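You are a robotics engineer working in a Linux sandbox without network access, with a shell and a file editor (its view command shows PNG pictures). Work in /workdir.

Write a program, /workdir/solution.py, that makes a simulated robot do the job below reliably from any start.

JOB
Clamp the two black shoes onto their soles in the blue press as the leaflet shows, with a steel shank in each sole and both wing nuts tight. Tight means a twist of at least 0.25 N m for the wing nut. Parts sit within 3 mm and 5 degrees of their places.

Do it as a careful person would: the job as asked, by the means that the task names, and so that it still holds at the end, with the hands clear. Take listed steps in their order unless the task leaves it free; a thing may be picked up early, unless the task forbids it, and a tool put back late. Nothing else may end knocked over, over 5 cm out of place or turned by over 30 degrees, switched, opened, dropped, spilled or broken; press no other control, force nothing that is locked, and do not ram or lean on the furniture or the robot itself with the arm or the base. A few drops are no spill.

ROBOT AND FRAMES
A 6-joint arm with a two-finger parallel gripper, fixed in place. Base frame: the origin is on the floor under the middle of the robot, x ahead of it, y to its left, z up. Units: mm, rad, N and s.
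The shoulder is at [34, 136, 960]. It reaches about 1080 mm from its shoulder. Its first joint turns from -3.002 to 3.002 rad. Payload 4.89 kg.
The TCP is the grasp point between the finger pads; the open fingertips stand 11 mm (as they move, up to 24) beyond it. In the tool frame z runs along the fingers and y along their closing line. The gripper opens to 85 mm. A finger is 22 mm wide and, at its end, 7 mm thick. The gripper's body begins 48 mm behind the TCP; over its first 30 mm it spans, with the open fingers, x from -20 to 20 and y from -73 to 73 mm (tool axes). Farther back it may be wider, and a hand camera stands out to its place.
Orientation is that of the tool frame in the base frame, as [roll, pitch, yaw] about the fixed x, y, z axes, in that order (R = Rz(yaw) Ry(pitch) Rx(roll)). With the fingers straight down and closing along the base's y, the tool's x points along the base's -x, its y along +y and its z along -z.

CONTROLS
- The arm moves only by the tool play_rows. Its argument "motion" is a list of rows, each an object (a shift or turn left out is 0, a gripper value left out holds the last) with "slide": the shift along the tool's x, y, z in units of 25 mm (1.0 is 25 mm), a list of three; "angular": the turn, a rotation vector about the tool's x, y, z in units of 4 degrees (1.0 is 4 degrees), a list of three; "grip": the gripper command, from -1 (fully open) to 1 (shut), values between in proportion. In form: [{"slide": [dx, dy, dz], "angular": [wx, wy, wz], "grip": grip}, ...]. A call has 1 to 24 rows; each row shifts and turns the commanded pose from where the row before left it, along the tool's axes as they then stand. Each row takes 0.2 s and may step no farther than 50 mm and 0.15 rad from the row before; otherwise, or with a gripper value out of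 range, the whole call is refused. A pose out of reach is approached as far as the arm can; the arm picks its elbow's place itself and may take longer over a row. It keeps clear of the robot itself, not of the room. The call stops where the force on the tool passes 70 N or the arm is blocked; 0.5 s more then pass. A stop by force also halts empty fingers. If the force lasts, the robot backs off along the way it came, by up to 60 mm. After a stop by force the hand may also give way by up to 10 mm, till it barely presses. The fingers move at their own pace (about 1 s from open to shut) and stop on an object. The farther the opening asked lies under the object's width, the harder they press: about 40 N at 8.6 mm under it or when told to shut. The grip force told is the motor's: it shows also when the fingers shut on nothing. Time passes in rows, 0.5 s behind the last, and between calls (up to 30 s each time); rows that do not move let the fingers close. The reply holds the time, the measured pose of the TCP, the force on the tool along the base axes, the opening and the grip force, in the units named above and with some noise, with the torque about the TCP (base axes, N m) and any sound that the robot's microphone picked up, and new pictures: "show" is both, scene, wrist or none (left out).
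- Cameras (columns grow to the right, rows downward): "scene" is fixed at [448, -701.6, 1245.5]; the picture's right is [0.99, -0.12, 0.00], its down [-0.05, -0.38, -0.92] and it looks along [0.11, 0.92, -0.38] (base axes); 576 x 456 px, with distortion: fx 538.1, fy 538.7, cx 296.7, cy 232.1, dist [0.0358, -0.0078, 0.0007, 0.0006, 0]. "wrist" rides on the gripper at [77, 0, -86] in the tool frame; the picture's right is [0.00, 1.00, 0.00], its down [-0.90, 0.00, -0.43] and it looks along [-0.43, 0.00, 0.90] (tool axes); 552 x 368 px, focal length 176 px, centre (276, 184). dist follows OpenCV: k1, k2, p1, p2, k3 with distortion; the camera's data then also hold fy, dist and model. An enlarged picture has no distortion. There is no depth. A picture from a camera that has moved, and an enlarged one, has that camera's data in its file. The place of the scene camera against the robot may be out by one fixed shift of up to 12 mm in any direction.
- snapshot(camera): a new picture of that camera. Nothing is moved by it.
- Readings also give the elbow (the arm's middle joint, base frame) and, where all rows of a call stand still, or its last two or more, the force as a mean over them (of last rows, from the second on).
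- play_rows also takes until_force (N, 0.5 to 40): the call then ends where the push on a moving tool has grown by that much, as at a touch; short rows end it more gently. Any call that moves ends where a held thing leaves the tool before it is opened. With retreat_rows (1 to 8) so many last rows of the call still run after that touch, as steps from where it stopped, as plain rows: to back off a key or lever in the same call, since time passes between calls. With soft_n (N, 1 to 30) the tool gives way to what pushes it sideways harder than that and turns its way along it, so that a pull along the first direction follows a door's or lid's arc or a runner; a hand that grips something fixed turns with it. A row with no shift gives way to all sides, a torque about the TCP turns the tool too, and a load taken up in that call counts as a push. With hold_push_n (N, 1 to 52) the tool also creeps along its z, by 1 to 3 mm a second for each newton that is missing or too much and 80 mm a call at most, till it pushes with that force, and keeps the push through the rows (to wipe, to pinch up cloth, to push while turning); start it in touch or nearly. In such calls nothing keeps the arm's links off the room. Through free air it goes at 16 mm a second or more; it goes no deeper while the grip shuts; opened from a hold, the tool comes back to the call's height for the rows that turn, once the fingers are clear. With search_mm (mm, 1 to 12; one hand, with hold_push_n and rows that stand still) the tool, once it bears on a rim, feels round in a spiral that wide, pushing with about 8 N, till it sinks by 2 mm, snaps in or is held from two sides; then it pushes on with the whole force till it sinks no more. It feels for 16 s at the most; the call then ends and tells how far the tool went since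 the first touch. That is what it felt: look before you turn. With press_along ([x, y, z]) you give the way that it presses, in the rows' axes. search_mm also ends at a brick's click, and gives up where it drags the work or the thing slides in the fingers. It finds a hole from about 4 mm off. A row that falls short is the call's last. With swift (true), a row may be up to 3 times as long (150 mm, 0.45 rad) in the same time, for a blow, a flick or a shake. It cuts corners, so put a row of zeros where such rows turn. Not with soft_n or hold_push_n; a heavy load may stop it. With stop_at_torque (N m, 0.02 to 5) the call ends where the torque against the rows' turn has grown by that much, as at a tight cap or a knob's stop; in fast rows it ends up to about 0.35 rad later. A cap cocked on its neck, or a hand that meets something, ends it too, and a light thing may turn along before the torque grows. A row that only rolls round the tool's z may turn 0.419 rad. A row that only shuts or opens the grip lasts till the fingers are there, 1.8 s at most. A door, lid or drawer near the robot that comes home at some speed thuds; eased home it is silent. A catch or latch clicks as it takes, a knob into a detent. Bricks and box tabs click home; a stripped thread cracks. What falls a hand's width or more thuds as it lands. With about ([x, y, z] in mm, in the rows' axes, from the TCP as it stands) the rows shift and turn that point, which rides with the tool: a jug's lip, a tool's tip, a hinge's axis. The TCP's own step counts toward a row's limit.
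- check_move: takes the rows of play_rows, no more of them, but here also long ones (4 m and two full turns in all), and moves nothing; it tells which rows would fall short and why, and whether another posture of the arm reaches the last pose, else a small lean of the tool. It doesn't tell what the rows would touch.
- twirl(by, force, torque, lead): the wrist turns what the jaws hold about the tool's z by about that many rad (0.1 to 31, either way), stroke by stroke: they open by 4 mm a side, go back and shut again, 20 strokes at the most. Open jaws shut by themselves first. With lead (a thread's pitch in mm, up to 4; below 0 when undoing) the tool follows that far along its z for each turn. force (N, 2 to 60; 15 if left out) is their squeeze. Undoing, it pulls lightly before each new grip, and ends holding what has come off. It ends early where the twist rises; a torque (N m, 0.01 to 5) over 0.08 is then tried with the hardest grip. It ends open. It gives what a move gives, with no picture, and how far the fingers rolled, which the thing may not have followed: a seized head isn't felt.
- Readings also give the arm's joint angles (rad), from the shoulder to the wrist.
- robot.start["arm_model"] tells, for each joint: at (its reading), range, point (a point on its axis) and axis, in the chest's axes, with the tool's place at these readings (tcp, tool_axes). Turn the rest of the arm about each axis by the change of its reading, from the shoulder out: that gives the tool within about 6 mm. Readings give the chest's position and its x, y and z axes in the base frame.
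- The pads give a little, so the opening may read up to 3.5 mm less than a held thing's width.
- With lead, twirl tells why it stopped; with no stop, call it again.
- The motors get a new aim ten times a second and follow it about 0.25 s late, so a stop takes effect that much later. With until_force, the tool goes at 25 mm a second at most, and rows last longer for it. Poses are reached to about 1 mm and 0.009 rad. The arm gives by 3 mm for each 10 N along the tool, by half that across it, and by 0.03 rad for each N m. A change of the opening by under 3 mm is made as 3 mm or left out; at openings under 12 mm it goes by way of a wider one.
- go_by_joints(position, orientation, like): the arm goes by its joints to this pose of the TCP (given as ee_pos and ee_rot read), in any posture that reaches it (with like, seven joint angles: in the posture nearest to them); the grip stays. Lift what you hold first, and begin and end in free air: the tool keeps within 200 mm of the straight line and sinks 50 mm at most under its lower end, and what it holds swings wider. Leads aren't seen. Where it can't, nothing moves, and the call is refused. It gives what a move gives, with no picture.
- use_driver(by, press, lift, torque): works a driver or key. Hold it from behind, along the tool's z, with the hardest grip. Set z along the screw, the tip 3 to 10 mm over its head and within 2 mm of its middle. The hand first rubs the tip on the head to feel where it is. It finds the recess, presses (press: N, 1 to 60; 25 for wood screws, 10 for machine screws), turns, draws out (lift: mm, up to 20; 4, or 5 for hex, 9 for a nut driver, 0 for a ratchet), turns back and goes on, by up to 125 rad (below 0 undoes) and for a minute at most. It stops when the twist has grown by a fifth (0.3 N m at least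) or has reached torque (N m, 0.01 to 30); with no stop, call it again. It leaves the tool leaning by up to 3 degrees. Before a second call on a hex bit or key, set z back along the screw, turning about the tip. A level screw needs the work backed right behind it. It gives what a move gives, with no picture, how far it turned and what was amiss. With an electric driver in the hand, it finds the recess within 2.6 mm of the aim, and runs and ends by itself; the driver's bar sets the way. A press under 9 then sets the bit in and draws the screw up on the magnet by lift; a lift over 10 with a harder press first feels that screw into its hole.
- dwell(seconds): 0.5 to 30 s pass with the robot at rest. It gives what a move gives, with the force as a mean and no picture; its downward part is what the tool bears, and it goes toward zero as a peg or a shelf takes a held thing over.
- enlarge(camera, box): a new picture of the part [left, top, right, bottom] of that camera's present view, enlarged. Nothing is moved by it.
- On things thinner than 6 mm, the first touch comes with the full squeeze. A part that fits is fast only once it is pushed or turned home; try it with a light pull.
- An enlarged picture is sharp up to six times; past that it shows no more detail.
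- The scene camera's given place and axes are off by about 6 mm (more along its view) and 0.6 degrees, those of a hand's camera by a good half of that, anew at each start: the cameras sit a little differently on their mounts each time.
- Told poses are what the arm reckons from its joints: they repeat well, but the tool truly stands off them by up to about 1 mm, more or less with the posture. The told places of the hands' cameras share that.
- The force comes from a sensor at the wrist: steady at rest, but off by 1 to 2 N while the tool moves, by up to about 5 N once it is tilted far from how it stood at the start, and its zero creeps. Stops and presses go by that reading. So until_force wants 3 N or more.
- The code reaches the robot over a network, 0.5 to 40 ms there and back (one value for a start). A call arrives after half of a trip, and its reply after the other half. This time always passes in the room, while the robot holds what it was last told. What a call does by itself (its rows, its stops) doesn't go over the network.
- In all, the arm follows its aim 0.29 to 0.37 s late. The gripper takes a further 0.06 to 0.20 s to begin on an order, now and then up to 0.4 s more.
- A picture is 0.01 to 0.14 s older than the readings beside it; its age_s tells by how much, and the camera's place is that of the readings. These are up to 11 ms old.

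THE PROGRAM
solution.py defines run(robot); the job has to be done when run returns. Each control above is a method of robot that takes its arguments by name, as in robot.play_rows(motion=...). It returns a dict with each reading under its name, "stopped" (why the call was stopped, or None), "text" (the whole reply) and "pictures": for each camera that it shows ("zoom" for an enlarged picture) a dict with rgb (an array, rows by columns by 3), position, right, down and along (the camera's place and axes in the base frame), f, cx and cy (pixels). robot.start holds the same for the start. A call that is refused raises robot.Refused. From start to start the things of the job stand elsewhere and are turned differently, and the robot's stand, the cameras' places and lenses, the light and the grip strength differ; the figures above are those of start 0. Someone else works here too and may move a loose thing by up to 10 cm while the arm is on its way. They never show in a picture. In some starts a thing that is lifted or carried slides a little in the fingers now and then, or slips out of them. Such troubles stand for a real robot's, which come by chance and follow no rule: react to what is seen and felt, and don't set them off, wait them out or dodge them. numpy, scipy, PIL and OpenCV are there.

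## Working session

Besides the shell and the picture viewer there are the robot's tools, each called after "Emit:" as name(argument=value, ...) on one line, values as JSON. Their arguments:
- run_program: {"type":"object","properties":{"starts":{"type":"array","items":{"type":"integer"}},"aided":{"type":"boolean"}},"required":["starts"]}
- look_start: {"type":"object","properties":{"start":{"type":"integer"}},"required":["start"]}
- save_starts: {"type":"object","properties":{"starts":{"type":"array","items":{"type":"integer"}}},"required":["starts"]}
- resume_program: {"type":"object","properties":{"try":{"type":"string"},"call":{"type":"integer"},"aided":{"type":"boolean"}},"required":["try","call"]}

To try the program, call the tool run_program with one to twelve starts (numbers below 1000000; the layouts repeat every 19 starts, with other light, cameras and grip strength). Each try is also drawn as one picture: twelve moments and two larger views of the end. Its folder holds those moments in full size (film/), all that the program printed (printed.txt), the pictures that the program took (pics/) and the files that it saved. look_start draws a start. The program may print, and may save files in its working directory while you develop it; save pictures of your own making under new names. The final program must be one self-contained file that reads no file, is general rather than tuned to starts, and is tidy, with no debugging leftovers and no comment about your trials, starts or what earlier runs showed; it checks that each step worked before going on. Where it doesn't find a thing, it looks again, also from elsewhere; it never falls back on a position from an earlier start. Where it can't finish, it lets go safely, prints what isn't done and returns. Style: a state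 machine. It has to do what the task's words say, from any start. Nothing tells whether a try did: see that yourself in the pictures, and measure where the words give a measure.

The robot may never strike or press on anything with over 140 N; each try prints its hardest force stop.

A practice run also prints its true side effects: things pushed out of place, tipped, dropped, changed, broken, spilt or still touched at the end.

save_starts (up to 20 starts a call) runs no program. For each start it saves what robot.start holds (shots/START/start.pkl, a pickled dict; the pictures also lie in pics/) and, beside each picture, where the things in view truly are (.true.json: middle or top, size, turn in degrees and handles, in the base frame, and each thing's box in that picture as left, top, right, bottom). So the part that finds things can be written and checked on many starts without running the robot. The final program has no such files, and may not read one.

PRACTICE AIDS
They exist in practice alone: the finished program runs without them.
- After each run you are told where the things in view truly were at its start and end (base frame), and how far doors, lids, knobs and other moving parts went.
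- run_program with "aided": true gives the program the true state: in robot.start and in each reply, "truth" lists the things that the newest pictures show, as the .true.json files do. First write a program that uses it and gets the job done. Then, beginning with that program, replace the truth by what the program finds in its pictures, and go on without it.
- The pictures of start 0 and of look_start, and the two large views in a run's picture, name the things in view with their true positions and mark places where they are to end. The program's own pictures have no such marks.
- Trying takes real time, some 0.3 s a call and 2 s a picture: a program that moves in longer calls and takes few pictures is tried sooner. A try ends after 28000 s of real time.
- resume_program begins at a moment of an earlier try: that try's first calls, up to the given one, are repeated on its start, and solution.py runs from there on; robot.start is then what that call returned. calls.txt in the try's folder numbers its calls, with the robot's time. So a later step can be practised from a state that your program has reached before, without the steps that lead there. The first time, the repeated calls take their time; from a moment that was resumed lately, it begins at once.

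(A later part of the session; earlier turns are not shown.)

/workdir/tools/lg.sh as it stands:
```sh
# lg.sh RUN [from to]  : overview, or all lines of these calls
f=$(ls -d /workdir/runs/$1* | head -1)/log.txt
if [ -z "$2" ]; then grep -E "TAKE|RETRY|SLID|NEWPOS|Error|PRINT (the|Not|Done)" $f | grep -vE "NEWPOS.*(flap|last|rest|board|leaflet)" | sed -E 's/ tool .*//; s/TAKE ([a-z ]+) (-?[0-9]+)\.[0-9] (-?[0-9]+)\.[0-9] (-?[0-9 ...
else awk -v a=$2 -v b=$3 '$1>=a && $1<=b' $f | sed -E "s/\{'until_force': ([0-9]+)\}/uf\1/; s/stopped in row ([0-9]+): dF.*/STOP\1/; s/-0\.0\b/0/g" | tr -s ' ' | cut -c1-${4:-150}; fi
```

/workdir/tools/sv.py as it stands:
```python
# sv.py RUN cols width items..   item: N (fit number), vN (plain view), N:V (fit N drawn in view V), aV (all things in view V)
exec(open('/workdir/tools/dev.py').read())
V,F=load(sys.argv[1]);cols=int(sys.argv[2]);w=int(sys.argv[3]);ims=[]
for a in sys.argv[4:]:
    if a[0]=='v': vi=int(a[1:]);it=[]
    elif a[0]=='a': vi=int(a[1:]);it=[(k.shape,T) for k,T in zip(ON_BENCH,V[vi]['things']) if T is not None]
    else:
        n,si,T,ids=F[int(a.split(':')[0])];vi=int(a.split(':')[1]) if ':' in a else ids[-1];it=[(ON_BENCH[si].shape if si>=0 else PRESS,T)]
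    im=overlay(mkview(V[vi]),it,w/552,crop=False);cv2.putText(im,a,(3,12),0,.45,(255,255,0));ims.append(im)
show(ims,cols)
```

Emit:
run_program(starts=[95,96,97,98,99,100,101,102,103,104], aided=true)

```text
start 95: the program ran to its end; ended at 1122 s after 665 calls; force stops 0; side effects: none; picture: runs/025_start95/film.png
truly, at the start (base frame, mm): left gum cup sole middle [341.0, 546.0, 746.0], turned 45.0 degrees; left black shoe without sole middle [306.0, 667.0, 777.0], turned 48.0 degrees; press saddle middle [204.0, 731.0, 752.0], turned -147.0 degrees; steel shank middle [130.0, 524.0, 759.0], turned -45.0 degrees; press washer middle [190.0, 465.0, 759.0], turned -45.0 degrees; right gum cup sole middle [709.0, 179.0, 746.0], turned 44.0 degrees; right black shoe without sole middle [786.0, 102.0, 777.0], turned 45.0 degrees; press saddle middle [786.0, -93.0, 756.0], turned 53.0 degrees; steel shank middle [585.0, 68.0, 759.0], turned -48.0 degrees; press washer middle [641.0, 5.0, 759.0], turned -48.0 degrees; press beam middle [335.0, 430.0, 749.0], turned 46.0 degrees; wing nut middle [66.0, 598.0, 751.0], turned -28.0 degrees; wing nut middle [699.0, 187.0, 757.0], turned 10.0 degrees; leaflet middle [638.0, 479.0, 873.0], turned -45.0 degrees
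truly, at the end (base frame, mm): left gum cup sole middle [443.0, 353.0, 768.0], turned 45.0 degrees; left black shoe without sole middle [442.0, 352.0, 806.0], turned 45.0 degrees; press saddle middle [440.0, 352.0, 828.0], turned 45.0 degrees; press washer middle [382.0, 386.0, 879.0], turned -45.0 degrees; right gum cup sole middle [513.0, 283.0, 768.0], turned 45.0 degrees; right black shoe without sole middle [512.0, 284.0, 806.0], turned 45.0 degrees; press saddle middle [511.0, 284.0, 828.0], turned 46.0 degrees; press washer middle [545.0, 222.0, 879.0], turned -7.0 degrees; press beam middle [463.0, 304.0, 868.0], turned -45.0 degrees; wing nut middle [546.0, 222.0, 899.0], turned 14.0 degrees; wing nut middle [381.0, 386.0, 891.0], turned 85.0 degrees
truly, parts that move: heel end flap of the upper turns from 110 (shut) to 0 (open) degrees: -0 at the start, -0 to -0 on the way, -0 at the end; far heel flap of the upper turns from 110 (shut) to 0 (open) degrees: -0 at the start, -0 to -0 on the way, -0 at the end; near heel flap of the upper turns from 110 (shut) to 0 (open) degrees: -0 at the start, -0 to -0 on the way, -0 at the end
13 Not done: the left wing nut is not tight

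start 96: the program ran to its end; ended at 1477 s after 862 calls; force stops 0; side effects: none; picture: runs/025_start96/film.png
truly, at the start (base frame, mm): left gum cup sole middle [412.0, 617.0, 746.0], turned 45.0 degrees; left black shoe without sole middle [332.0, 682.0, 777.0], turned 47.0 degrees; press saddle middle [181.0, 693.0, 752.0], turned -142.0 degrees; steel shank middle [201.0, 595.0, 759.0], turned -45.0 degrees; press washer middle [261.0, 536.0, 759.0], turned -45.0 degrees; right gum cup sole middle [776.0, 253.0, 746.0], turned 45.0 degrees; right black shoe without sole middle [864.0, 189.0, 777.0], turned 49.0 degrees; press saddle middle [981.0, 79.0, 753.0], turned -143.0 degrees; steel shank middle [639.0, 125.0, 759.0], turned -44.0 degrees; press washer middle [700.0, 67.0, 759.0], turned -44.0 degrees; press beam middle [420.0, 509.0, 749.0], turned 45.0 degrees; wing nut middle [325.0, 522.0, 758.0], turned -89.0 degrees; wing nut middle [665.0, 205.0, 751.0], turned -105.0 degrees; left hardware board middle [248.0, 548.0, 752.0], turned -45.0 degrees
truly, at the end (base frame, mm): left gum cup sole middle [514.0, 424.0, 768.0], turned 45.0 degrees; left black shoe without sole middle [514.0, 424.0, 806.0], turned 45.0 degrees; press saddle middle [513.0, 423.0, 828.0], turned 45.0 degrees; press washer middle [452.0, 458.0, 879.0], turned -45.0 degrees; right gum cup sole middle [583.0, 355.0, 768.0], turned 46.0 degrees; right black shoe without sole middle [583.0, 354.0, 806.0], turned 46.0 degrees; press saddle middle [583.0, 352.0, 828.0], turned 45.0 degrees; press washer middle [617.0, 293.0, 879.0], turned -6.0 degrees; press beam middle [535.0, 374.0, 869.0], turned -45.0 degrees; wing nut middle [452.0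, 457.0, 891.0], turned -43.0 degrees; wing nut middle [616.0, 293.0, 891.0], turned -46.0 degrees; leaflet middle [709.0, 550.0, 873.0], turned -45.0 degrees; right hardware board middle [687.0, 79.0, 752.0], turned -44.0 degrees
truly, parts that move: far heel flap of the upper turns from 110 (shut) to 0 (open) degrees: -0 at the start, -0 to -0 on the way, -0 at the end; near heel flap of the upper turns from 110 (shut) to 0 (open) degrees: -0 at the start, -0 to -0 on the way, -0 at the end; heel end flap of the upper turns from 110 (shut) to 0 (open) degrees: -0 at the start, -0 to -0 on the way, -0 at the end
4 Done.

start 97: the program ran to its end; ended at 1121 s after 762 calls; force stops 1, the hardest at 70 N; side effects: none; picture: runs/025_start97/film.png
truly, at the start (base frame, mm): left gum cup sole middle [270.0, 617.0, 746.0], turned 45.0 degrees; left black shoe without sole middle [200.0, 694.0, 777.0], turned 48.0 degrees; press saddle middle [76.0, 722.0, 752.0], turned -130.0 degrees; steel shank middle [58.0, 584.0, 759.0], turned -47.0 degrees; press washer middle [116.0, 522.0, 759.0], turned -47.0 degrees; right gum cup sole middle [634.0, 253.0, 746.0], turned 45.0 degrees; right black shoe without sole middle [702.0, 175.0, 777.0], turned 46.0 degrees; press saddle middle [709.0, -23.0, 752.0], turned 38.0 degrees; steel shank middle [484.0, 152.0, 759.0], turned -46.0 degrees; press washer middle [543.0, 91.0, 759.0], turned -46.0 degrees; press beam middle [278.0, 509.0, 749.0], turned 45.0 degrees; wing nut middle [251.0, 599.0, 757.0], turned 165.0 degrees; wing nut middle [633.0, 6.0, 751.0], turned -125.0 degrees; leaflet middle [567.0, 550.0, 873.0], turned -45.0 degrees; left hardware board middle [103.0, 535.0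, 752.0], turned -47.0 degrees
truly, at the end (base frame, mm): left gum cup sole middle [373.0, 424.0, 768.0], turned 45.0 degrees; left black shoe without sole middle [372.0, 424.0, 806.0], turned 45.0 degrees; press saddle middle [752.0, 77.0, 758.0], turned 50.0 degrees; press washer middle [116.0, 522.0, 759.0], turned -47.0 degrees; right gum cup sole middle [442.0, 355.0, 768.0], turned 45.0 degrees; right black shoe without sole middle [441.0, 355.0, 806.0], turned 45.0 degrees; press saddle middle [371.0, 424.0, 828.0], turned 45.0 degrees; press washer middle [543.0, 91.0, 759.0], turned -46.0 degrees; press beam middle [278.0, 509.0, 749.0], turned 45.0 degrees; wing nut middle [577.0, 304.0, 751.0], turned -135.0 degrees; wing nut middle [633.0, 6.0, 751.0], turned -125.0 degrees; right saddle rest middle [738.0, 102.0, 766.0], turned 45.0 degrees; right hardware board middle [530.0, 104.0, 752.0], turned -46.0 degrees; heel end flap of the upper middle [774.0, -59.0, 804.0], turned to -0.0 degrees (shut 110.0, open 0.0); far heel flap of the upper middle [828.0, -68.0, 806.0], turned to -0.0 degrees (shut 110.0, open 0.0); near heel flap of the upper middle [783.0, -113.0, 806.0], turned to -0.0 degrees (shut 110.0, open 0.0)
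truly, parts that move: heel end flap of the upper turns from 110 (shut) to 0 (open) degrees: -0 at the start, -0 to -0 on the way, -0 at the end; far heel flap of the upper turns from 110 (shut) to 0 (open) degrees: -0 at the start, -0 to -0 on the way, -0 at the end; near heel flap of the upper turns from 110 (shut) to 0 (open) degrees: -0 at the start, -0 to -0 on the way, -0 at the end
11 Not done: the right saddle is not in place

start 98: the program ran to its end; ended at 592 s after 357 calls; force stops 0; side effects: none; picture: runs/025_start98/film.png
truly, at the start (base frame, mm): left gum cup sole middle [278.0, 560.0, 746.0], turned 45.0 degrees; left black shoe without sole middle [207.0, 642.0, 777.0], turned 44.0 degrees; press saddle middle [54.0, 684.0, 752.0], turned -150.0 degrees; steel shank middle [60.0, 524.0, 759.0], turned -45.0 degrees; press washer middle [119.0, 465.0, 759.0], turned -45.0 degrees; right gum cup sole middle [634.0, 182.0, 746.0], turned 45.0 degrees; right black shoe without sole middle [709.0, 107.0, 777.0], turned 45.0 degrees; press saddle middle [788.0, 14.0, 759.0], turned -30.0 degrees; steel shank middle [502.0, 76.0, 759.0], turned -47.0 degrees; press washer middle [559.0, 15.0, 759.0], turned -47.0 degrees; press beam middle [278.0, 439.0, 749.0], turned 45.0 degrees; wing nut middle [275.0, 549.0, 757.0], turned -170.0 degrees; wing nut middle [715.0, -96.0, 751.0], turned 92.0 degrees; left hardware board middle [106.0, 478.0, 752.0], turned -45.0 degrees; left saddle rest middle [113.0, 658.0, 766.0], turned 45.0 degrees; leaflet middle [567.0, 479.0, 873.0], turned -45.0 degrees
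truly, at the end (base frame, mm): left gum cup sole middle [372.0, 353.0, 768.0], turned 45.0 degrees; left black shoe without sole middle [372.0, 353.0, 806.0], turned 45.0 degrees; press saddle middle [54.0, 684.0, 752.0], turned -150.0 degrees; press washer middle [119.0, 465.0, 759.0], turned -45.0 degrees; right gum cup sole middle [442.0, 284.0, 768.0], turned 46.0 degrees; right black shoe without sole middle [442.0, 285.0, 806.0], turned 46.0 degrees; press saddle middle [788.0, 14.0, 759.0], turned -30.0 degrees; press washer middle [559.0, 15.0, 759.0], turned -47.0 degrees; press beam middle [278.0, 439.0, 749.0], turned 45.0 degrees; wing nut middle [563.0, 219.0, 751.0], turned -135.0 degrees; wing nut middle [715.0, -96.0, 751.0], turned 92.0 degrees; left saddle rest middle [113.0, 658.0, 766.0], turned 45.0 degrees; left hardware board middle [106.0, 478.0, 752.0], turned -45.0 degrees
truly, parts that move: heel end flap of the upper turns from 110 (shut) to 0 (open) degrees: -0 at the start, -0 to -0 on the way, -0 at the end; far heel flap of the upper turns from 110 (shut) to 0 (open) degrees: -0 at the start, -0 to -0 on the way, -0 at the end
10 Not done: the left saddle is not in place

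start 99: the program ran to its end; ended at 581 s after 345 calls; force stops 0; side effects: none; picture: runs/025_start99/film.png
truly, at the start (base frame, mm): left gum cup sole middle [270.0, 546.0, 746.0], turned 45.0 degrees; left black shoe without sole middle [192.0, 618.0, 777.0], turned 43.0 degrees; press saddle middle [36.0, 701.0, 752.0], turned 41.0 degrees; steel shank middle [60.0, 524.0, 759.0], turned -45.0 degrees; press washer middle [119.0, 465.0, 759.0], turned -45.0 degrees; right gum cup sole middle [634.0, 182.0, 746.0], turned 45.0 degrees; right black shoe without sole middle [712.0, 112.0, 777.0], turned 41.0 degrees; press saddle middle [822.0, 61.0, 752.0], turned 53.0 degrees; steel shank middle [534.0, 45.0, 759.0], turned -45.0 degrees; press washer middle [593.0, -15.0, 759.0], turned -45.0 degrees; press beam middle [278.0, 439.0, 749.0], turned 45.0 degrees; wing nut middle [57.0, 453.0, 751.0], turned 159.0 degrees; wing nut middle [453.0, 86.0, 751.0], turned -11.0 degrees; leaflet middle [567.0, 479.0, 873.0], turned -45.0 degrees
truly, at the end (base frame, mm): left gum cup sole middle [373.0, 353.0, 768.0], turned 45.0 degrees; left black shoe without sole middle [373.0, 353.0, 806.0], turned 45.0 degrees; press saddle middle [36.0, 701.0, 752.0], turned 41.0 degrees; press washer middle [119.0, 465.0, 759.0], turned -45.0 degrees; right gum cup sole middle [442.0, 284.0, 768.0], turned 46.0 degrees; right black shoe without sole middle [443.0, 285.0, 806.0], turned 46.0 degrees; press saddle middle [822.0, 61.0, 752.0], turned 53.0 degrees; press washer middle [593.0, -15.0, 759.0], turned -45.0 degrees; press beam middle [278.0, 439.0, 749.0], turned 45.0 degrees; wing nut middle [57.0, 453.0, 751.0], turned 159.0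 degrees; wing nut middle [453.0, 86.0, 751.0], turned -11.0 degrees; left saddle rest middle [113.0, 658.0, 766.0], turned 45.0 degrees; left hardware board middle [106.0, 478.0, 752.0], turned -45.0 degrees
truly, parts that move: heel end flap of the upper turns from 110 (shut) to 0 (open) degrees: -0 at the start, -0 to -0 on the way, -0 at the end; far heel flap of the upper turns from 110 (shut) to 0 (open) degrees: -0 at the start, -0 to -0 on the way, -0 at the end
15 Not done: the left saddle is not in place

start 100: the program ran to its end; ended at 99 s after 74 calls; force stops 0; side effects: none; picture: runs/025_start100/film.png
truly, at the start (base frame, mm): left gum cup sole middle [341.0, 758.0, 746.0], turned 45.0 degrees; left black shoe without sole middle [266.0, 833.0, 777.0], turned 45.0 degrees; press saddle middle [231.0, 950.0, 758.0], turned 5.0 degrees; steel shank middle [130.0, 736.0, 759.0], turned -45.0 degrees; press washer middle [190.0, 677.0, 759.0], turned -45.0 degrees; right gum cup sole middle [705.0, 394.0, 746.0], turned 45.0 degrees; right black shoe without sole middle [796.0, 331.0, 777.0], turned 46.0 degrees; press saddle middle [855.0, 223.0, 752.0], turned 34.0 degrees; steel shank middle [594.0, 243.0, 759.0], turned -44.0 degrees; press washer middle [654.0, 184.0, 759.0], turned -44.0 degrees; press beam middle [345.0, 642.0, 749.0], turned 46.0 degrees; wing nut middle [97.0, 885.0, 751.0], turned -152.0 degrees; wing nut middle [651.0, 454.0, 751.0], turned 98.0 degrees; right hardware board middle [641.0, 197.0, 752.0], turned -44.0 degrees
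truly, at the end (base frame, mm): left gum cup sole middle [341.0, 758.0, 746.0], turned 45.0 degrees; left black shoe without sole middle [266.0, 833.0, 777.0], turned 45.0 degrees; press saddle middle [231.0, 950.0, 758.0], turned 5.0 degrees; steel shank middle [130.0, 736.0, 759.0], turned -45.0 degrees; press washer middle [190.0, 677.0, 759.0], turned -45.0 degrees; right gum cup sole middle [705.0, 394.0, 746.0], turned 45.0 degrees; right black shoe without sole middle [796.0, 331.0, 777.0], turned 46.0 degrees; press saddle middle [855.0, 223.0, 752.0], turned 34.0 degrees; steel shank middle [594.0, 243.0, 759.0], turned -44.0 degrees; press washer middle [654.0, 184.0, 759.0], turned -44.0 degrees; press beam middle [345.0, 642.0, 749.0], turned 46.0 degrees; wing nut middle [97.0, 885.0, 751.0], turned -152.0 degrees; wing nut middle [651.0, 454.0, 751.0], turned 98.0 degrees; left saddle rest middle [183.0, 870.0, 766.0], turned 45.0 degrees; left hardware board middle [177.0, 690.0, 752.0], turned -45.0 degrees; leaflet middle [638.0, 691.0, 873.0], turned -45.0 degrees
truly, parts that move: heel end flap of the upper turns from 110 (shut) to 0 (open) degrees: -0 at the start, -0 to -0 on the way, -0 at the end; far heel flap of the upper turns from 110 (shut) to 0 (open) degrees: -0 at the start, -0 to -0 on the way, -0 at the end
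4 Not done: the left sole is not in place

start 101: the program ran to its end; ended at 587 s after 340 calls; force stops 0; side effects: none; picture: runs/025_start101/film.png
truly, at the start (base frame, mm): left gum cup sole middle [199.0, 617.0, 746.0], turned 45.0 degrees; left black shoe without sole middle [129.0, 691.0, 777.0], turned 48.0 degrees; press saddle middle [10.0, 761.0, 757.0], turned -137.0 degrees; steel shank middle [-11.0, 595.0, 759.0], turned -45.0 degrees; press washer middle [48.0, 536.0, 759.0], turned -45.0 degrees; right gum cup sole middle [563.0, 253.0, 746.0], turned 45.0 degrees; right black shoe without sole middle [644.0, 188.0, 777.0], turned 44.0 degrees; press saddle middle [738.0, 121.0, 752.0], turned 77.0 degrees; steel shank middle [424.0, 134.0, 759.0], turned -45.0 degrees; press washer middle [483.0, 74.0, 759.0], turned -45.0 degrees; press beam middle [203.0, 505.0, 749.0], turned 46.0 degrees; wing nut middle [59.0, 454.0, 751.0], turned 129.0 degrees; wing nut middle [605.0, -23.0, 751.0], turned -20.0 degrees; heel end flap of the upper middle [703.0, -59.0, 804.0], turned to -0.0 degrees (shut 110.0, open 0.0); near heel flap of the upper middle [712.0, -113.0, 806.0], turned to -0.0 degrees (shut 110.0, open 0.0); far heel flap of the upper middle [757.0, -68.0, 806.0], turned to -0.0 degrees (shut 110.0, open 0.0)
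truly, at the end (base frame, mm): left gum cup sole middle [302.0, 424.0, 768.0], turned 44.0 degrees; left black shoe without sole middle [301.0, 424.0, 806.0], turned 45.0 degrees; press saddle middle [10.0, 761.0, 757.0], turned -137.0 degrees; press washer middle [48.0, 536.0, 759.0], turned -45.0 degrees; right gum cup sole middle [371.0, 354.0, 768.0], turned 46.0 degrees; right black shoe without sole middle [371.0, 355.0, 806.0], turned 45.0 degrees; press saddle middle [738.0, 121.0, 752.0], turned 77.0 degrees; press washer middle [483.0, 74.0, 759.0], turned -45.0 degrees; press beam middle [203.0, 505.0, 749.0], turned 46.0 degrees; wing nut middle [59.0, 454.0, 751.0], turned 129.0 degrees; wing nut middle [605.0, -23.0, 751.0], turned -20.0 degrees; left saddle rest middle [43.0, 745.0, 766.0], turned 39.0 degrees; left hardware board middle [36.0, 548.0, 752.0], turned -45.0 degrees
truly, parts that move: heel end flap of the upper turns from 110 (shut) to 0 (open) degrees: -0 at the start, -0 to -0 on the way, -0 at the end; near heel flap of the upper turns from 110 (shut) to 0 (open) degrees: -0 at the start, -0 to -0 on the way, -0 at the end; far heel flap of the upper turns from 110 (shut) to 0 (open) degrees: -0 at the start, -0 to -0 on the way, -0 at the end
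10 Not done: the left saddle is not in place

start 102: the program ran to its end; ended at 537 s after 340 calls; force stops 0; side effects: none; picture: runs/025_start102/film.png
truly, at the start (base frame, mm): left gum cup sole middle [412.0, 687.0, 746.0], turned 45.0 degrees; left black shoe without sole middle [337.0, 762.0, 777.0], turned 45.0 degrees; press saddle middle [294.0, 863.0, 757.0], turned -141.0 degrees; steel shank middle [170.0, 699.0, 759.0], turned -44.0 degrees; press washer middle [231.0, 640.0, 759.0], turned -44.0 degrees; right gum cup sole middle [785.0, 326.0, 746.0], turned 45.0 degrees; right black shoe without sole middle [868.0, 256.0, 777.0], turned 45.0 degrees; press saddle middle [967.0, 216.0, 752.0], turned 44.0 degrees; steel shank middle [693.0, 172.0, 759.0], turned -48.0 degrees; press washer middle [750.0, 110.0, 759.0], turned -48.0 degrees; press beam middle [420.0, 580.0, 749.0], turned 45.0 degrees; wing nut middle [208.0, 874.0, 751.0], turned 107.0 degrees; wing nut middle [733.0, 382.0, 751.0], turned 132.0 degrees
truly, at the end (base frame, mm): left gum cup sole middle [514.0, 495.0, 768.0], turned 45.0 degrees; left black shoe without sole middle [514.0, 495.0, 806.0], turned 44.0 degrees; press saddle middle [294.0, 863.0, 757.0], turned -141.0 degrees; press washer middle [231.0, 640.0, 759.0], turned -44.0 degrees; right gum cup sole middle [583.0, 425.0, 768.0], turned 46.0 degrees; right black shoe without sole middle [583.0, 424.0, 806.0], turned 46.0 degrees; press saddle middle [967.0, 216.0, 752.0], turned 44.0 degrees; press washer middle [750.0, 110.0, 759.0], turned -48.0 degrees; press beam middle [420.0, 580.0, 749.0], turned 45.0 degrees; wing nut middle [208.0, 874.0, 751.0], turned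 107.0 degrees; wing nut middle [733.0, 382.0, 751.0], turned 132.0 degrees; left saddle rest middle [263.0, 800.0, 766.0], turned 53.0 degrees; left hardware board middle [218.0, 653.0, 752.0], turned -44.0 degrees; leaflet middle [709.0, 620.0, 873.0], turned -45.0 degrees
truly, parts that move: far heel flap of the upper turns from 110 (shut) to 0 (open) degrees: -0 at the start, -0 to -0 on the way, -0 at the end; heel end flap of the upper turns from 110 (shut) to 0 (open) degrees: -0 at the start, -0 to -0 on the way, -0 at the end
9 Not done: the left saddle is not in place

start 103: the program ran to its end; ended at 1041 s after 679 calls; force stops 1, the hardest at 75 N; side effects: none; picture: runs/025_start103/film.png
truly, at the start (base frame, mm): left gum cup sole middle [374.0, 593.0, 746.0], turned 45.0 degrees; left black shoe without sole middle [292.0, 653.0, 777.0], turned 45.0 degrees; press saddle middle [311.0, 827.0, 752.0], turned 24.0 degrees; steel shank middle [156.0, 560.0, 759.0], turned -48.0 degrees; press washer middle [212.0, 497.0, 759.0], turned -48.0 degrees; right gum cup sole middle [740.0, 217.0, 746.0], turned 45.0 degrees; right black shoe without sole middle [822.0, 143.0, 777.0], turned 44.0 degrees; press saddle middle [969.0, 82.0, 752.0], turned -134.0 degrees; steel shank middle [625.0, 100.0, 759.0], turned -45.0 degrees; press washer middle [685.0, 41.0, 759.0], turned -45.0 degrees; press beam middle [378.0, 475.0, 749.0], turned 46.0 degrees; wing nut middle [361.0, 568.0, 757.0], turned 3.0 degrees; wing nut middle [601.0, 205.0, 751.0], turned -17.0 degrees; left hardware board middle [200.0, 511.0, 752.0], turned -48.0 degrees; left saddle rest middle [219.0, 693.0, 766.0], turned 45.0 degrees
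truly, at the end (base frame, mm): left gum cup sole middle [478.0, 388.0, 768.0], turned 45.0 degrees; left black shoe without sole middle [478.0, 388.0, 806.0], turned 45.0 degrees; press saddle middle [476.0, 388.0, 828.0], turned 45.0 degrees; press washer middle [418.0, 422.0, 879.0], turned -166.0 degrees; right gum cup sole middle [548.0, 319.0, 768.0], turned 46.0 degrees; right black shoe without sole middle [548.0, 319.0, 806.0], turned 46.0 degrees; press saddle middle [548.0, 317.0, 828.0], turned 45.0 degrees; press washer middle [580.0, 258.0, 879.0], turned -6.0 degrees; press beam middle [499.0, 339.0, 868.0], turned -45.0 degrees; wing nut middle [417.0, 422.0, 899.0], turned -140.0 degrees; wing nut middle [696.0, 198.0, 751.0], turned -45.0 degrees; left saddle rest middle [219.0, 693.0, 766.0], turned 45.0 degrees; left hardware board middle [200.0, 511.0, 752.0], turned -48.0 degrees
truly, parts that move: far heel flap of the upper turns from 110 (shut) to 0 (open) degrees: -0 at the start, -0 to -0 on the way, -0 at the end; near heel flap of the upper turns from 110 (shut) to 0 (open) degrees: -0 at the start, -0 to -0 on the way, -0 at the end; heel end flap of the upper turns from 110 (shut) to 0 (open) degrees: -0 at the start, -0 to -0 on the way, -0 at the end
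2 Not done: the left wing nut is not in place

start 104: the program ran to its end; ended at 573 s after 331 calls; force stops 0; side effects: none; picture: runs/025_start104/film.png
truly, at the start (base frame, mm): left gum cup sole middle [643.0, 350.0, 746.0], turned 2.0 degrees; left black shoe without sole middle [627.0, 451.0, 777.0], turned 0.0 degrees; press saddle middle [677.0, 564.0, 757.0], turned -16.0 degrees; steel shank middle [459.0, 495.0, 759.0], turned -92.0 degrees; press washer middle [456.0, 411.0, 759.0], turned -92.0 degrees; right gum cup sole middle [627.0, -170.0, 746.0], turned 0.0 degrees; right black shoe without sole middle [627.0, -276.0, 777.0], turned 0.0 degrees; press saddle middle [568.0, -417.0, 759.0], turned -111.0 degrees; steel shank middle [454.0, -174.0, 759.0], turned -92.0 degrees; press washer middle [451.0, -258.0, 759.0], turned -92.0 degrees; press beam middle [555.0, 265.0, 749.0], turned 0.0 degrees; wing nut middle [421.0, 55.0, 751.0], turned -90.0 degrees; wing nut middle [700.0, -166.0, 757.0], turned 70.0 degrees; right hardware board middle [452.0, -240.0, 752.0], turned -92.0 degrees; right saddle rest middle [595.0, -360.0, 766.0], turned 0.0 degrees; heel end flap of the upper middle [505.0, -489.0, 804.0], turned to -0.0 degrees (shut 110.0, open 0.0)
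truly, at the end (base frame, mm): left gum cup sole middle [563.0, 136.0, 768.0], turned 0.0 degrees; left black shoe without sole middle [627.0, 451.0, 777.0], turned 0.0 degrees; press saddle middle [677.0, 564.0, 757.0], turned -16.0 degrees; steel shank middle [459.0, 495.0, 759.0], turned -92.0 degrees; press washer middle [456.0, 411.0, 759.0], turned -92.0 degrees; right gum cup sole middle [564.0, 38.0, 768.0], turned 0.0 degrees; right black shoe without sole middle [627.0, -276.0, 777.0], turned 0.0 degrees; press saddle middle [568.0, -417.0, 759.0], turned -111.0 degrees; steel shank middle [456.0, -176.0, 759.0], turned -91.0 degrees; press washer middle [452.0, -258.0, 759.0], turned -92.0 degrees; press beam middle [555.0, 265.0, 749.0], turned 0.0 degrees; wing nut middle [421.0, 55.0, 751.0], turned -90.0 degrees; wing nut middle [623.0, -92.0, 751.0], turned 0.0 degrees; right saddle rest middle [595.0, -360.0, 766.0], turned 0.0 degrees; right hardware board middle [453.0, -240.0, 752.0], turned -92.0 degrees; leaflet middle [790.0, 88.0, 873.0], turned -90.0 degrees
truly, parts that move: heel end flap of the upper turns from 110 (shut) to 0 (open) degrees: -0 at the start, -0 to -0 on the way, -0 at the end; far heel flap of the upper turns from 110 (shut) to 0 (open) degrees: -0 at the start, -0 to -0 on the way, -0 at the end
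9 Not done: the left shank is not in place
```

```bash
cd /workdir; cat > tools/tr.sh <<'E'
# tr.sh RUNNUMBER : the troubles of each start
for d in /workdir/runs/$1*; do echo -n "${d##*start}: "; grep -E "RETRY|Error|PRINT (the|Not|Done)|thud|crack" $d/log.txt | sed -E 's/ RETRY//; s/ PRINT//; s/; the commanded.*//; s/ the / /g' | cut -c1-75 | tr -s ' ' | awk '{k=$0; sub(/^ ?[0-9]+/,"",k); if(k!=p) printf "%s;",$0; else printf "+"; p=k}'; echo; done
E
bash tools/tr.sh 025; grep -h SLID runs/025*/log.txt | sed -E 's/ v \[[0-9]+\].*s=/ s=/' | awk '$5>1.5' | cut -c1-130 | head -30
```

```text
100:  31 out of reach;++ 74 Not done: left sole is not in place;
101: 162 fingers missed shank;275 saddle cannot be taken as it lies;+++++++340 Not done: left saddle is not in place;
102: 248 saddle cannot be taken as it lies;253 out of reach;276 saddle cannot be taken as it lies;281 out of reach;304 saddle cannot be taken as it lies;309 out of reach;332 saddle cannot be taken as it lies;337 out of reach;340 Not done: left saddle is not in place;
103: 607 wing nut has slipped out of fingers;679 Not done: left wing nut is not in place;
104: 158 shank has swung round in fingers;+++256 shank is not where it should be;281 shank has swung round in fingers;+323 shank lies otherwise than expected;331 Not done: left shank is not in place;
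95: 642 arm stopped: fell short;644 no clear way;++++++++++665 Not done: left wing nut is not tight;
96: 787 right wing nut bears 0.59 N m;829 left wing nut bears 0.75 N m;861 right wing nut bears 0.55 N m;862 Done.;
97: 191 fingers missed shank;+338 arm stopped: stopped in row 12: force on tool passed its limit at 70 N ;392 saddle is not where it should be;553 saddle lies otherwise than expected;560 saddle cannot be taken as it lies;606 saddle is not where it should be;++754 saddle lies otherwise than expected;762 Not done: right saddle is not in place;
98: 250 shoe is not where it should be;292 saddle cannot be taken as it lies;+++++++357 Not done: left saddle is not in place;
99:  63 no clear way;++++141 shank has swung round in fingers;280 saddle cannot be taken as it lies;+++++++345 Not done: left saddle is not in place;
218   #68 SLID 0.54 4.9 [-0.3 -0.5 0.1 0.1 1.9 1.8] shoe s=0.48 | err [ 0.7 -0.9 -1.3] -0.8 tilt 1
120   #40 SLID 0.76 7.1 [-0.0 0.1 -0.3 0.2 2.7 0.9] sole s=0.41 | err [-1.1 -1.2  0.3] -1.2 tilt 2
191   #58 SLID 0.78 2.4 [-1.2 -0.5 0.6 -0.0 2.7 -0.6] shank s=0.46 | err [-0.1 -0.9 -2. ] -0.1 tilt 3
299   #87 SLID 0.73 2.7 [0.6 -0.2 2.7 -0.1 -1.9 -0.2] saddle s=0.64 | err [-2.4 -2.9 -2.4] 1.5 tilt 45
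420   #120 SLID 0.71 4.1 [-0.5 -0.3 4.0 0.2 0.8 0.2] saddle s=0.50 | err [-0.2 -1.3 -1.1] -0.0 tilt 0
552   #155 SLID 0.65 2.5 [0.9 0.3 1.0 -0.1 -1.8 3.9] wing nut s=0.25 | err [-1.1 -0.7 -0.9] -0.3 tilt 2
117   #39 SLID 0.78 1.6 [-1.0 0.1 -0.8 -0.0 0.4 0.2] sole s=0.71 | err [-1.7 -0.2  1.2] -0.2 tilt 0
158   #49 SLID 0.58 39.1 [-9.1 0.2 11.0 0.3 34.7 0.2] shank s=0.42 | err [  2.5   0.3 -25. ] -0.4 tilt 0
186   #57 SLID 0.70 32.5 [-5.6 0.5 14.0 -0.2 24.8 1.0] shank s=0.43 | err [  0.2   0.2 -24.9] 0.5 tilt 4
214   #65 SLID 0.69 35.0 [-6.3 -0.1 5.9 0.2 33.0 -0.4] shank s=0.40 | err [  0.4   0.5 -19.5] -0.0 tilt 0
242   #73 SLID 0.61 39.6 [-3.7 -4.2 1.8 0.1 38.8 -2.4] shank s=0.38 | err [ -5.3  -3.1 -16.9] 4.7 tilt 2
281   #84 SLID 0.59 35.7 [-10.8 0.2 11.1 -0.1 32.4 0.3] shank s=0.40 | err [  4.3  -0.2 -24.5] -0.4 tilt 0
309   #92 SLID 0.67 44.4 [-7.6 0.1 9.1 0.1 40.1 -0.1] shank s=0.45 | err [ -2.    0.2 -23.9] 0.8 tilt 2
404   #118 SLID 0.73 2.4 [0.5 -0.1 -0.8 0.9 1.8 0.0] saddle s=0.56 | err [ 0.1 -1.2 -1.2] -0.0 tilt 5
247   #75 SLID 0.53 3.5 [1.2 -0.1 3.7 0.0 4.0 0.3] shoe s=0.48 | err [ 1.9 -0.7 -5.6] -0.7 tilt 1
250   #76 SLID 0.63 2.0 [-0.5 -0.2 -2.2 0.4 -2.6 0.0] shoe s=0.53 | err [ 1.  -1.9 -2.3] -1.2 tilt 4
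364   #105 SLID 0.80 1.7 [-0.2 -0.0 0.1 0.0 -1.5 -0.0] saddle s=0.72 | err [0.3 0.3 0.1] -0.5 tilt 0
439   #126 SLID 0.83 1.8 [-0.3 -0.1 0.4 -0.0 -1.6 -0.1] saddle s=0.69 | err [ 0.9 -0.5 -0.4] -0.1 tilt 0
448   #128 SLID 0.75 2.0 [0.3 0.0 -0.7 -0.0 1.9 0.0] saddle s=0.71 | err [ 0.3 -0.4 -0.4] -0.1 tilt 1
375   #106 SLID 0.68 6.1 [5.7 -0.2 -1.3 -0.1 -5.3 0.4] saddle s=0.63 | err [-5.  -0.2 -1. ] 3.8 tilt 45
450   #124 SLID 0.73 3.6 [-1.2 0.2 2.0 -0.2 -3.4 0.2] saddle s=0.68 | err [-0.5  0.9 -2.1] -0.1 tilt 90
631   #173 SLID 0.70 1.9 [0.9 -0.0 1.0 -0.0 -2.5 -0.1] saddle s=0.65 | err [-1.3  1.  -0.3] 1.7 tilt 45
 51   #22 SLID 0.78 31.9 [0.0 0.1 4.5 -0.7 13.1 -0.2] sole s=0.30 | err [0.4 1.2 0.6] 0.7 tilt 13
141   #40 SLID 0.60 24.4 [-0.6 3.9 3.3 -0.1 22.0 -0.3] shank s=0.45 | err [ -3.3   4.3 -13.3] 0.2 tilt 1
```

```bash
cd /workdir; bash tools/lg.sh 025_start103 578 610 190 | grep -v "=="; echo; bash tools/lg.sh 025_start95 612 644 190 | grep -v "=="
```

```text
578 play 78.8 -180.3 95.7 -0.2 0 0.6 w 31.1 ff 0.0 F [-0. 0.3 0.8] M [-0.06, -0.08, -0.01] 
579 play uf10 80.2 -180.1 48.4 -0.2 0.1 0.6 w 31.1 ff 0.0 F [0.4 0.3 0.9] M [-0.04, 0.01, -0.01] 
581 #162 settle wing nut v [132] 79.5 -180.0 -0.3 0.0 0 -179.6 s=0.68 | err [-0.6 -0.7 -1.3] 0.2 tilt 0
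582 play uf6 79.7 -179.5 24.7 -0.2 0 0.6 w 31.1 ff 0.0 F [-0. 0.3 0.6] M [-0.06, -0.07, 0] 
584 #163 settle wing nut v [133] 79.6 -180.0 -0.5 0.0 0 -179.7 s=0.68 | err [-0.5 -0.6 -1.5] 0.1 tilt 0
585 play 79.7 -179.5 24.7 -0.2 0 0.6 w 20.4 ff 39.3 F [-0.1 0.1 0.6] M [-0.06, -0.01, 0] 
588 #164 held 0.67 0.1 [0.3 0 -0.2 0.1 0.5 0.0] wing nut v [134] 79.6 -180.2 29.1 0 0.0 -179.8 s=0.67 | err [-0.5 -0.9 -1.9] 0.0 tilt 0
591 #165 held 0.61 0.1 [0.3 0 -0.3 0.2 0.3 0.0] wing nut v [135] -19.7 115.0 183.7 0.2 -0.3 90.1 s=0.60 | err [ 0. -1. -1.3] -0.1 tilt 0
592 play uf10 -19.2 116.3 186.1 -0.1 -0.1 -89.5 w 20.4 ff 40.0 F [-0. 0.4 0.3] M [-0.06, -0.06, 0] 
602 #166 held 0.62 0.1 [0.3 0 -0.3 0.2 0.5 0] wing nut v [136] -20.1 116.4 156.5 0.1 -0.2 90.2 s=0.61 | err [-0.4 -1. -1.5] 0.0 tilt 0
603 play uf7 -19.5 115.7 174.0 -0.3 0.1 -89.5 w 20.4 ff 40.1 F [0.5 0.5 1.2] M [-0.14, -0.03, 0] STOP6
604 play -35.0 102.0 171.7 0.0 2.5 54.3 w 0.0 ff 29.1 F [-5.6 -0.7 2.5] M [-0.04, -0.04, 0.01] stopped in row 20: the force on the tool passed its limit at 75 N (the readings are from a stop
605 play {'hold_push_n': 5, 'stop_at_torque': 0.3} -4.9 130.4 164.4 0 3.0 -128.4 w 0.0 ff 29.9 F [0.5 5.7 4.7] M [-0.04, -0.05, -0.03] stops so far: 1, the hardest at 75 N
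606 play uf5 -4.8 130.3 164.4 0 3.0 -128.4 w 0.0 ff 30.0 F [0.3 3.5 0.6] M [-0.01, -0.08, -0.01] STOP4
607 play uf3 -4.8 130.3 164.5 0 3.0 -128.2 w 0.0 ff 30.1 F [2.3 2.1 0.2] M [-0.03, -0.08, 0] STOP1
607 RETRY the wing nut has slipped out of the fingers
607 PRINT SCREW: the wing nut has slipped out of the fingers

614 #174 settle wing nut v [128] -93.2 488.3 -0.7 0 0 107.8 s=0.66 | err [-0.7 0.1 -1.8] 0.8 tilt 0
615 play -92.6 487.2 97.1 0.3 -0.3 108.3 w 30.4 ff 0.0 F [-0.8 0.7 0.8] M [-0.08, -0.13, 0.02] 
616 play uf10 -92.7 488.7 49.4 0 0 107.8 w 30.4 ff 0.0 F [-0.4 0.6 1. ] M [-0.09, -0.08, 0.01] 
618 #175 settle wing nut v [129] -93.1 488.2 -0.3 0 0 107.7 s=0.67 | err [-0.7 -0.1 -1.4] 0.7 tilt 0
619 play uf6 -93.1 488.4 24.5 0 0 107.8 w 30.4 ff 0.1 F [-0.1 0.2 1.6] M [-0.02, 0.01, 0.01] 
621 #176 settle wing nut v [130] -93.1 488.0 0.0 0 0 107.6 s=0.66 | err [-0.6 -0.2 -1.1] 0.6 tilt 0
622 play -93.0 488.5 24.5 0 0 107.8 w 20.3 ff 25.5 F [-0.3 0.4 1.5] M [-0.06, -0.04, 0.01] 
625 #177 held 0.63 0.2 [-0.4 0.0 0.3 0 -0.8 0.0] wing nut v [131] -92.8 487.8 29.9 0.0 0 107.3 s=0.63 | err [-1.1 -1.1 -1.2] 0.3 tilt 0
629 #178 held 0.64 0.2 [-0.8 0.0 1.0 0.0 -0.5 0.1] wing nut v [132] -20.5 -116.0 184.5 0.1 0.0 -89.8 s=0.64 | err [-0.6 1. -0.6] 0.2 tilt 1
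630 play uf10 -19.7 -117.0 185.3 0.1 0.0 -89.3 w 20.3 ff 26.0 F [-0. 0.6 0.5] M [-0.09, -0.01, 0.04] 
635 #179 held 0.64 0.5 [-0.9 0.0 1.1 0 -1.8 0.0] wing nut v [133] -19.7 -116.0 156.9 0.1 0.0 -90.1 s=0.64 | err [-1.2 1. -1.2] -0.1 tilt 0
636 play uf7 -19.1 -116.2 173.5 0.0 0.0 -89.6 w 20.3 ff 25.8 F [0.2 1.1 1.1] M [-0.08, -0.02, 0.03] STOP6
637 play -19.7 -116.2 174.3 0.2 -0.2 -9.0 w 18.8 ff 25.7 F [0.4 0.6 0.6] M [-0.13, -0.07, 0.01] stopped in row 11: the held thing left the tool; the commanded pose is now the measured on
638 play {'hold_push_n': 5, 'stop_at_torque': 0.3} -19.1 -115.8 171.6 0.3 -0.2 170.6 w 18.8 ff 26.0 F [-0.1 0.9 4.3] M [-0.06, -0.06, 0.05] 
639 play uf5 -19.1 -115.9 171.6 0.2 -0.2 170.7 w 18.8 ff 26.0 F [-1. 0.7 0.9] M [-0.06, -0.11, -0.03] STOP4
640 play uf3 -19.1 -115.9 171.6 0.2 -0.2 170.7 w 18.8 ff 26.5 F [-0.7 0.6 1.2] M [-0.06, -0.11, -0.02] 
641 play -19.1 -115.9 171.6 0.2 -0.2 170.7 w 58.0 ff 0.1 F [-0.5 0.6 1.4] M [-0.06, -0.13, 0.01] 
642 RETRY the arm stopped: fell short
642 PRINT SCREW: the arm stopped: fell short
644 RETRY no clear way
644 PRINT TIGHTEN: no clear way
```

```bash
cd /workdir; bash tools/lg.sh 025_start99 44 66 170 | grep -v "=="; echo; bash tools/lg.sh 025_start97 170 210 150 | grep -v "==\|PRINT"; python3 tools/sv.py 025_start104 3 400 47 48 49 
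```

```text
 44 #20 settle sole v [9] 63.6 257.9 0.7 0.0 0 0.0 s=0.81 | err [-0.4 -0.2 0.3] 0 tilt 0
 45 play 11.7 258.5 25.1 0.2 -11.9 3.8 w 51.6 ff 17.8 F [-0.7 -0.3 2.3] M [0.01, -0.08, 0.03] 
 48 #21 held 0.79 0.6 [-0.6 0 0.4 -0.2 -0.1 0.1] sole v [10] 63.8 258.3 28.9 -0.2 0.0 1.1 s=0.73 | err [-0.9 0.9 0.5] 0.1 tilt 0
 51 #22 SLID 0.78 31.9 [0.0 0.1 4.5 -0.7 13.1 -0.2] sole v [11] -1.9 49.9 48.1 -0.1 13.0 -0.3 s=0.30 | err [0.4 1.2 0.6] 0.7 tilt 13
 52 play uf10 -56.8 51.9 67.4 -0.4 -24.9 3.1 w 51.6 ff 18.9 F [-0.4 0.1 -0.7] M [-0.04, -0.04, 0.01] 
 56 #23 held 0.74 0.6 [-0.2 -0.1 0.5 -0.6 -0.1 0.3] sole v [12] 0.2 50.2 35.8 0.2 0.0 0.0 s=0.70 | err [-0.2 1.4 0.5] 1.0 tilt 0
 57 play uf7 -56.4 51.0 49.7 0 -25.1 3.0 w 51.6 ff 19.3 F [ 0.4 -0.4 0.2] M [0.05, -0.12, 0.02] STOP9
 58 play -56.4 51.0 49.8 -0.4 -24.8 3.1 w 60.0 ff 0.1 F [-0.2 -0.6 -0.5] M [0.07, -0.04, 0.05] 
 59 play -56.4 51.0 49.8 -0.4 -24.8 3.1 w 71.2 ff 0.2 F [-0.1 -0.6 -0.5] M [0.08, -0.08, 0.06] 
 63 RETRY no clear way
 63 PRINT CHECK: no clear way

170 #52 settle shank v [38] -30.6 52.6 26.8 2.7 -0.6 -179.9 s=0.90 | err [-0.3 0.4 0.3] 0.1 tilt 0
172 play uf4 -84.8 52.4 52.3 0.0 0 -0.1 w 0.0 ff 17.9 F [-0.7 0.4 0.8] M [-0.04, -0.06, 0.02] STOP11
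173 play uf8 -78.7 52.4 52.8 0.0 0 -0.1 w 0.0 ff 18.8 F [-0.4 0.4 0.3] M [-0.06, -0.04, -0.01] 
179 #54 settle shank v [40] -30.6 52.8 26.3 3.0 -0.4 -179.9 s=0.90 | err [-0.4 0.6 -0.2] 0.1 tilt 0
179 TAKE shank -30.6 52.8 26.3 3.0 -0.4 -179.9 tool -55.5 54.0 52.0 -3.0 0.4 0.1 w 12.6 cpu 56
182 #56 settle shank v [41] -29.6 52.5 23.8 2.0 0.7 -179.9 s=0.94 | err [ 0.6 0.3 -2.7] 0.1 tilt 0
183 play -55.0 57.7 121.4 -3.0 0.4 0.2 w 24.4 ff 0.0 F [ 0.1 0.1 -0.3] M [-0.03, 0.01, 0] 
184 play uf10 -55.4 54.3 73.9 -1.9 -0.5 0.2 w 24.4 ff 0.1 F [-0.3 -0.1 0.5] M [0.03, -0.01, -0.01] 
186 #57 settle shank v [42] -30.2 52.7 25.1 0.0 0.0 180.0 s=0.91 | err [ 0. 0.5 -1.4] 0 tilt 0
187 play uf6 -54.3 52.5 52.3 -0.1 -0.2 0.2 w 24.4 ff 0.0 F [-0.9 0.8 1.3] M [-0.06, -0.05, 0] STOP10
189 #58 settle shank v [43] -30.1 52.7 25.0 0 0.0 180.0 s=0.91 | err [ 0.1 0.4 -1.5] 0 tilt 0
190 play -54.3 52.5 52.4 -0.1 -0.2 0.2 w 0.0 ff 22.4 F [-0.7 0.3 0.6] M [0.01, -0.03, 0.0] 
191 play -54.4 52.4 52.4 -0.1 -0.2 0.2 w 24.8 ff 0.1 F [-0.6 -0.5 0.5] M [0.08, -0.04, 0.01] 
191 RETRY the fingers missed the shank
198 #60 settle shank v [45] -30.7 52.1 26.3 2.2 -0.4 -179.2 s=0.93 | err [-0.5 -0.1 -0.2] -0.2 tilt 0
200 play uf4 -85.4 52.1 52.4 0.2 0 0.2 w 0.0 ff 18.3 F [-0.5 0.1 1.2] M [-0.01, -0.01, -0.01] STOP12
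201 play uf8 -79.0 53.3 52.8 0.2 0 0.2 w 0.0 ff 22.3 F [-0.4 0.5 0.4] M [-0.08, -0.03, 0] 
207 #62 settle shank v [47] -30.3 52.1 26.2 2.6 -0.7 -179.0 s=0.91 | err [-0.1 -0.1 -0.3] 0.0 tilt 0
209 play uf4 -84.2 50.8 52.3 -0.1 0.1 -0.3 w 0.0 ff 17.9 F [-0.5 0.1 0.2] M [-0.01, -0.03, -0.02] STOP11
210 play uf8 -78.2 52.1 52.8 -0.1 0.1 -0.2 w 0.0 ff 22.4 F [-0.6 0.4 0.2] M [-0.07, -0.08, -0.02] 
```

View /workdir/v/a.png

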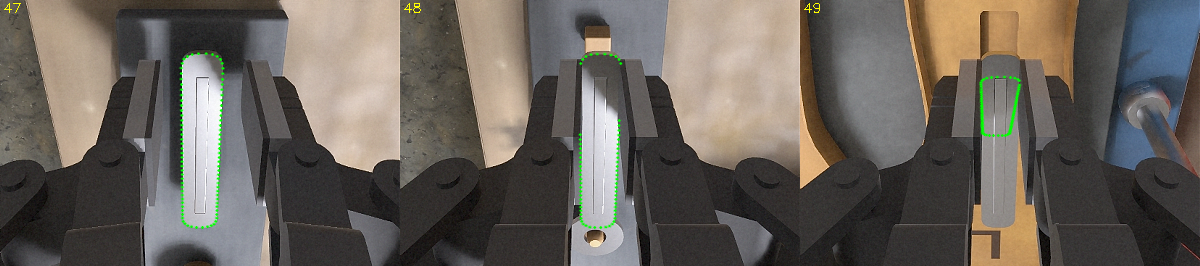

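```bash
cd /workdir; bash tools/lg.sh 025_start97 322 394 150 | grep -v "== [CRSF]\|PRINT\|polish"| head -60; sed -n '336,339p' runs/025_start97/calls.txt
```

```text
328 #95 held 0.79 0.5 [0.0 0.0 0 0 -0.9 0.0] shoe v [76] -0.4 -49.2 37.9 0.1 0.2 0.4 s=0.76 | err [-0.4 0.1 -0.2] 0.4 tilt 0
329 play uf7 -4.5 -51.5 64.2 -0.2 28.2 -0.4 w 55.6 ff 27.5 F [ 0.4 1.4 -2.7] M [-0.16, 0.09, 0.11] STOP7
330 play -4.5 -51.4 63.4 -0.2 28.2 -0.4 w 66.8 ff 0.0 F [ 0.1 1.6 -0.8] M [-0.17, 0.03, 0.11] 
337 #97 settle shoe v [78] 0.6 -49.2 28.7 0 0 0.2 s=0.71 | err [ 0.4 0.1 -0.5] 0.2 tilt 0
337 TAKE saddle 0.6 469.6 11.6 89.0 -0.3 -174.7 tool 13.6 493.6 29.4 1.0 0.3 5.3 w 15.8 cpu 69
338 play 13.3 488.2 100.3 0.8 0.5 5.1 w 84.8 ff 0.1 F [-0.5 -0.9 -0.9] M [0.04, -0.06, 0.0] stopped in row 12: the force on the tool passed its limit 
338 RETRY the arm stopped: stopped in row 12: the force on the tool passed its limit at 70 N (the readings are from after the stop); the commanded pos
345 #99 settle saddle v [80] 0.4 469.0 12.3 90.0 0.0 -174.8 s=0.77 | err [-1.2 0.3 -0.3] 0.2 tilt 90
345 TAKE saddle 0.4 469.0 12.3 90.0 0.0 -174.8 tool -47.8 487.8 31.8 0.0 15.0 -174.8 w 15.8 cpu 70
349 #101 settle saddle v [81] 0.7 469.0 12.4 90.0 0 -174.8 s=0.85 | err [-0.9 0.3 -0.2] 0.2 tilt 90
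350 play -66.2 485.6 98.5 -0.1 15.0 -174.6 w 28.4 ff 0.2 F [-0.4 -1.3 0.5] M [0.16, -0.02, 0.06] stops so far: 1, the hardest at 70 N
351 play uf10 -53.3 487.1 55.6 -0.1 15.0 -174.6 w 28.4 ff 0.0 F [-0.4 -0.9 1.3] M [0.12, 0.02, 0.06] stops so far: 1, the hardest at 70 N
353 #102 settle saddle v [82] 0.7 468.9 12.4 90.0 0 -174.8 s=0.85 | err [-0.9 0.3 -0.3] 0.2 tilt 90
354 play uf6 -46.4 487.6 31.6 -0.1 15.0 -174.6 w 28.4 ff 0.1 F [-0.4 -0.6 0.8] M [0.1, 0.01, 0.03] stops so far: 1, the hardest at 70 N
356 #103 settle saddle v [83] 0.8 469.0 12.5 90.0 0.0 -174.8 s=0.85 | err [-0.8 0.3 -0.1] 0.2 tilt 90
357 play -46.5 487.6 31.6 -0.1 15.0 -174.6 w 16.0 ff 27.8 F [-0.6 -0.7 1.1] M [0.13, -0.11, 0.05] stops so far: 1, the hardest at 70 N
360 #104 held 0.80 1.9 [1.8 -0.1 -0.3 0.2 -1.3 0.1] saddle v [84] 0.7 468.8 41.8 90.0 0.0 -174.6 s=0.78 | err [-1. 0.1 0.1] 0.4 tilt 90
360 == PLACE cpu 71 32.1 -441.0 50.0 45.0 -0.1 0.0 tool 78.3 -443.6 80.2 -46.0 10.4 -10.7
365 #105 held 0.75 2.6 [2.4 -0.2 -0.5 0.1 -2.0 0.1] saddle v [85] 32.0 -440.9 83.7 45.2 0.1 0.1 s=0.72 | err [0. 0.3 0.2] 0.1 tilt 45
366 play uf10 77.0 -443.3 89.7 -45.9 10.7 -10.6 w 16.0 ff 27.0 F [ 1.1 -0.7 -2. ] M [-0.04, 0.16, -0.1] stops so far: 1, the hardest at 70 N
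375 #106 SLID 0.68 6.1 [5.7 -0.2 -1.3 -0.1 -5.3 0.4] saddle v [86] 27.1 -441.4 55.6 44.7 -3.7 3.8 s=0.63 | err [-5. -0.2 -1. ] 3.8 tilt 45
376 play uf10 84.4 -446.2 87.6 -47.1 14.1 -14.5 w 16.0 ff 27.5 F [ 0.4 0.2 -2. ] M [-0.15, 0.09, 0.01] stops so far: 1, the hardest at 70 N
379 #107 held 0.68 1.9 [2.0 -0.1 -1.1 0.0 -1.9 0.1] saddle v [87] 32.3 -441.0 56.1 45.0 -0.1 0.1 s=0.67 | err [-4.7 1. -0.5] 4.1 tilt 45
380 play uf7 84.6 -446.7 79.5 -47.3 14.0 -14.7 w 16.0 ff 27.3 F [ 0.4 0.9 -0.6] M [-0.21, 0.08, 0.04] STOP5
381 play 84.3 -446.5 80.2 -47.4 14.0 -14.7 w 26.0 ff 0.0 F [ 0.9 -0.2 0.5] M [-0.16, 0.21, -0.04] stops so far: 1, the hardest at 70 N
382 play 84.3 -446.6 79.8 -47.4 14.0 -14.7 w 37.6 ff 0.1 F [ 0.3 -0.7 1.4] M [-0.17, 0.13, 0.02] stops so far: 1, the hardest at 70 N
383 NEWPOS right saddle rest [ 32. -445.5 27.6] 1 2
383 play 83.8 -446.4 80.1 -47.0 13.7 -14.6 w 48.8 ff 0.1 F [ 0.7 -0.5 1.3] M [-0.18, 0.12, 0.05] stops so far: 1, the hardest at 70 N
384 NEWPOS right saddle rest [ 30.6 -442.7 26.6] 1 0
384 play 83.9 -446.1 79.4 -47.1 14.5 -14.6 w 60.4 ff 0.1 F [ 0.4 -0. 1.7] M [-0.13, 0.16, 0.02] stops so far: 1, the hardest at 70 N
385 NEWPOS right saddle rest [ 30.6 -439.9 28.6] 1 5
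385 play 83.8 -445.9 80.3 -47.3 14.1 -14.6 w 72.4 ff 0.0 F [-0.1 -0.3 1.4] M [-0.12, 0.16, 0.03] stops so far: 1, the hardest at 70 N
392 #109 settle saddle v [89] 30.2 -448.1 23.6 19.1 2.2 3.5 s=0.26 | err [ 0.3 10.9 6.1] 7.5 tilt 100
392 RETRY the saddle is not where it should be
336 509.0 s play_rows
337 509.0 s enlarge
338 513.7 s play_rows
339 515.0 s play_rows
```

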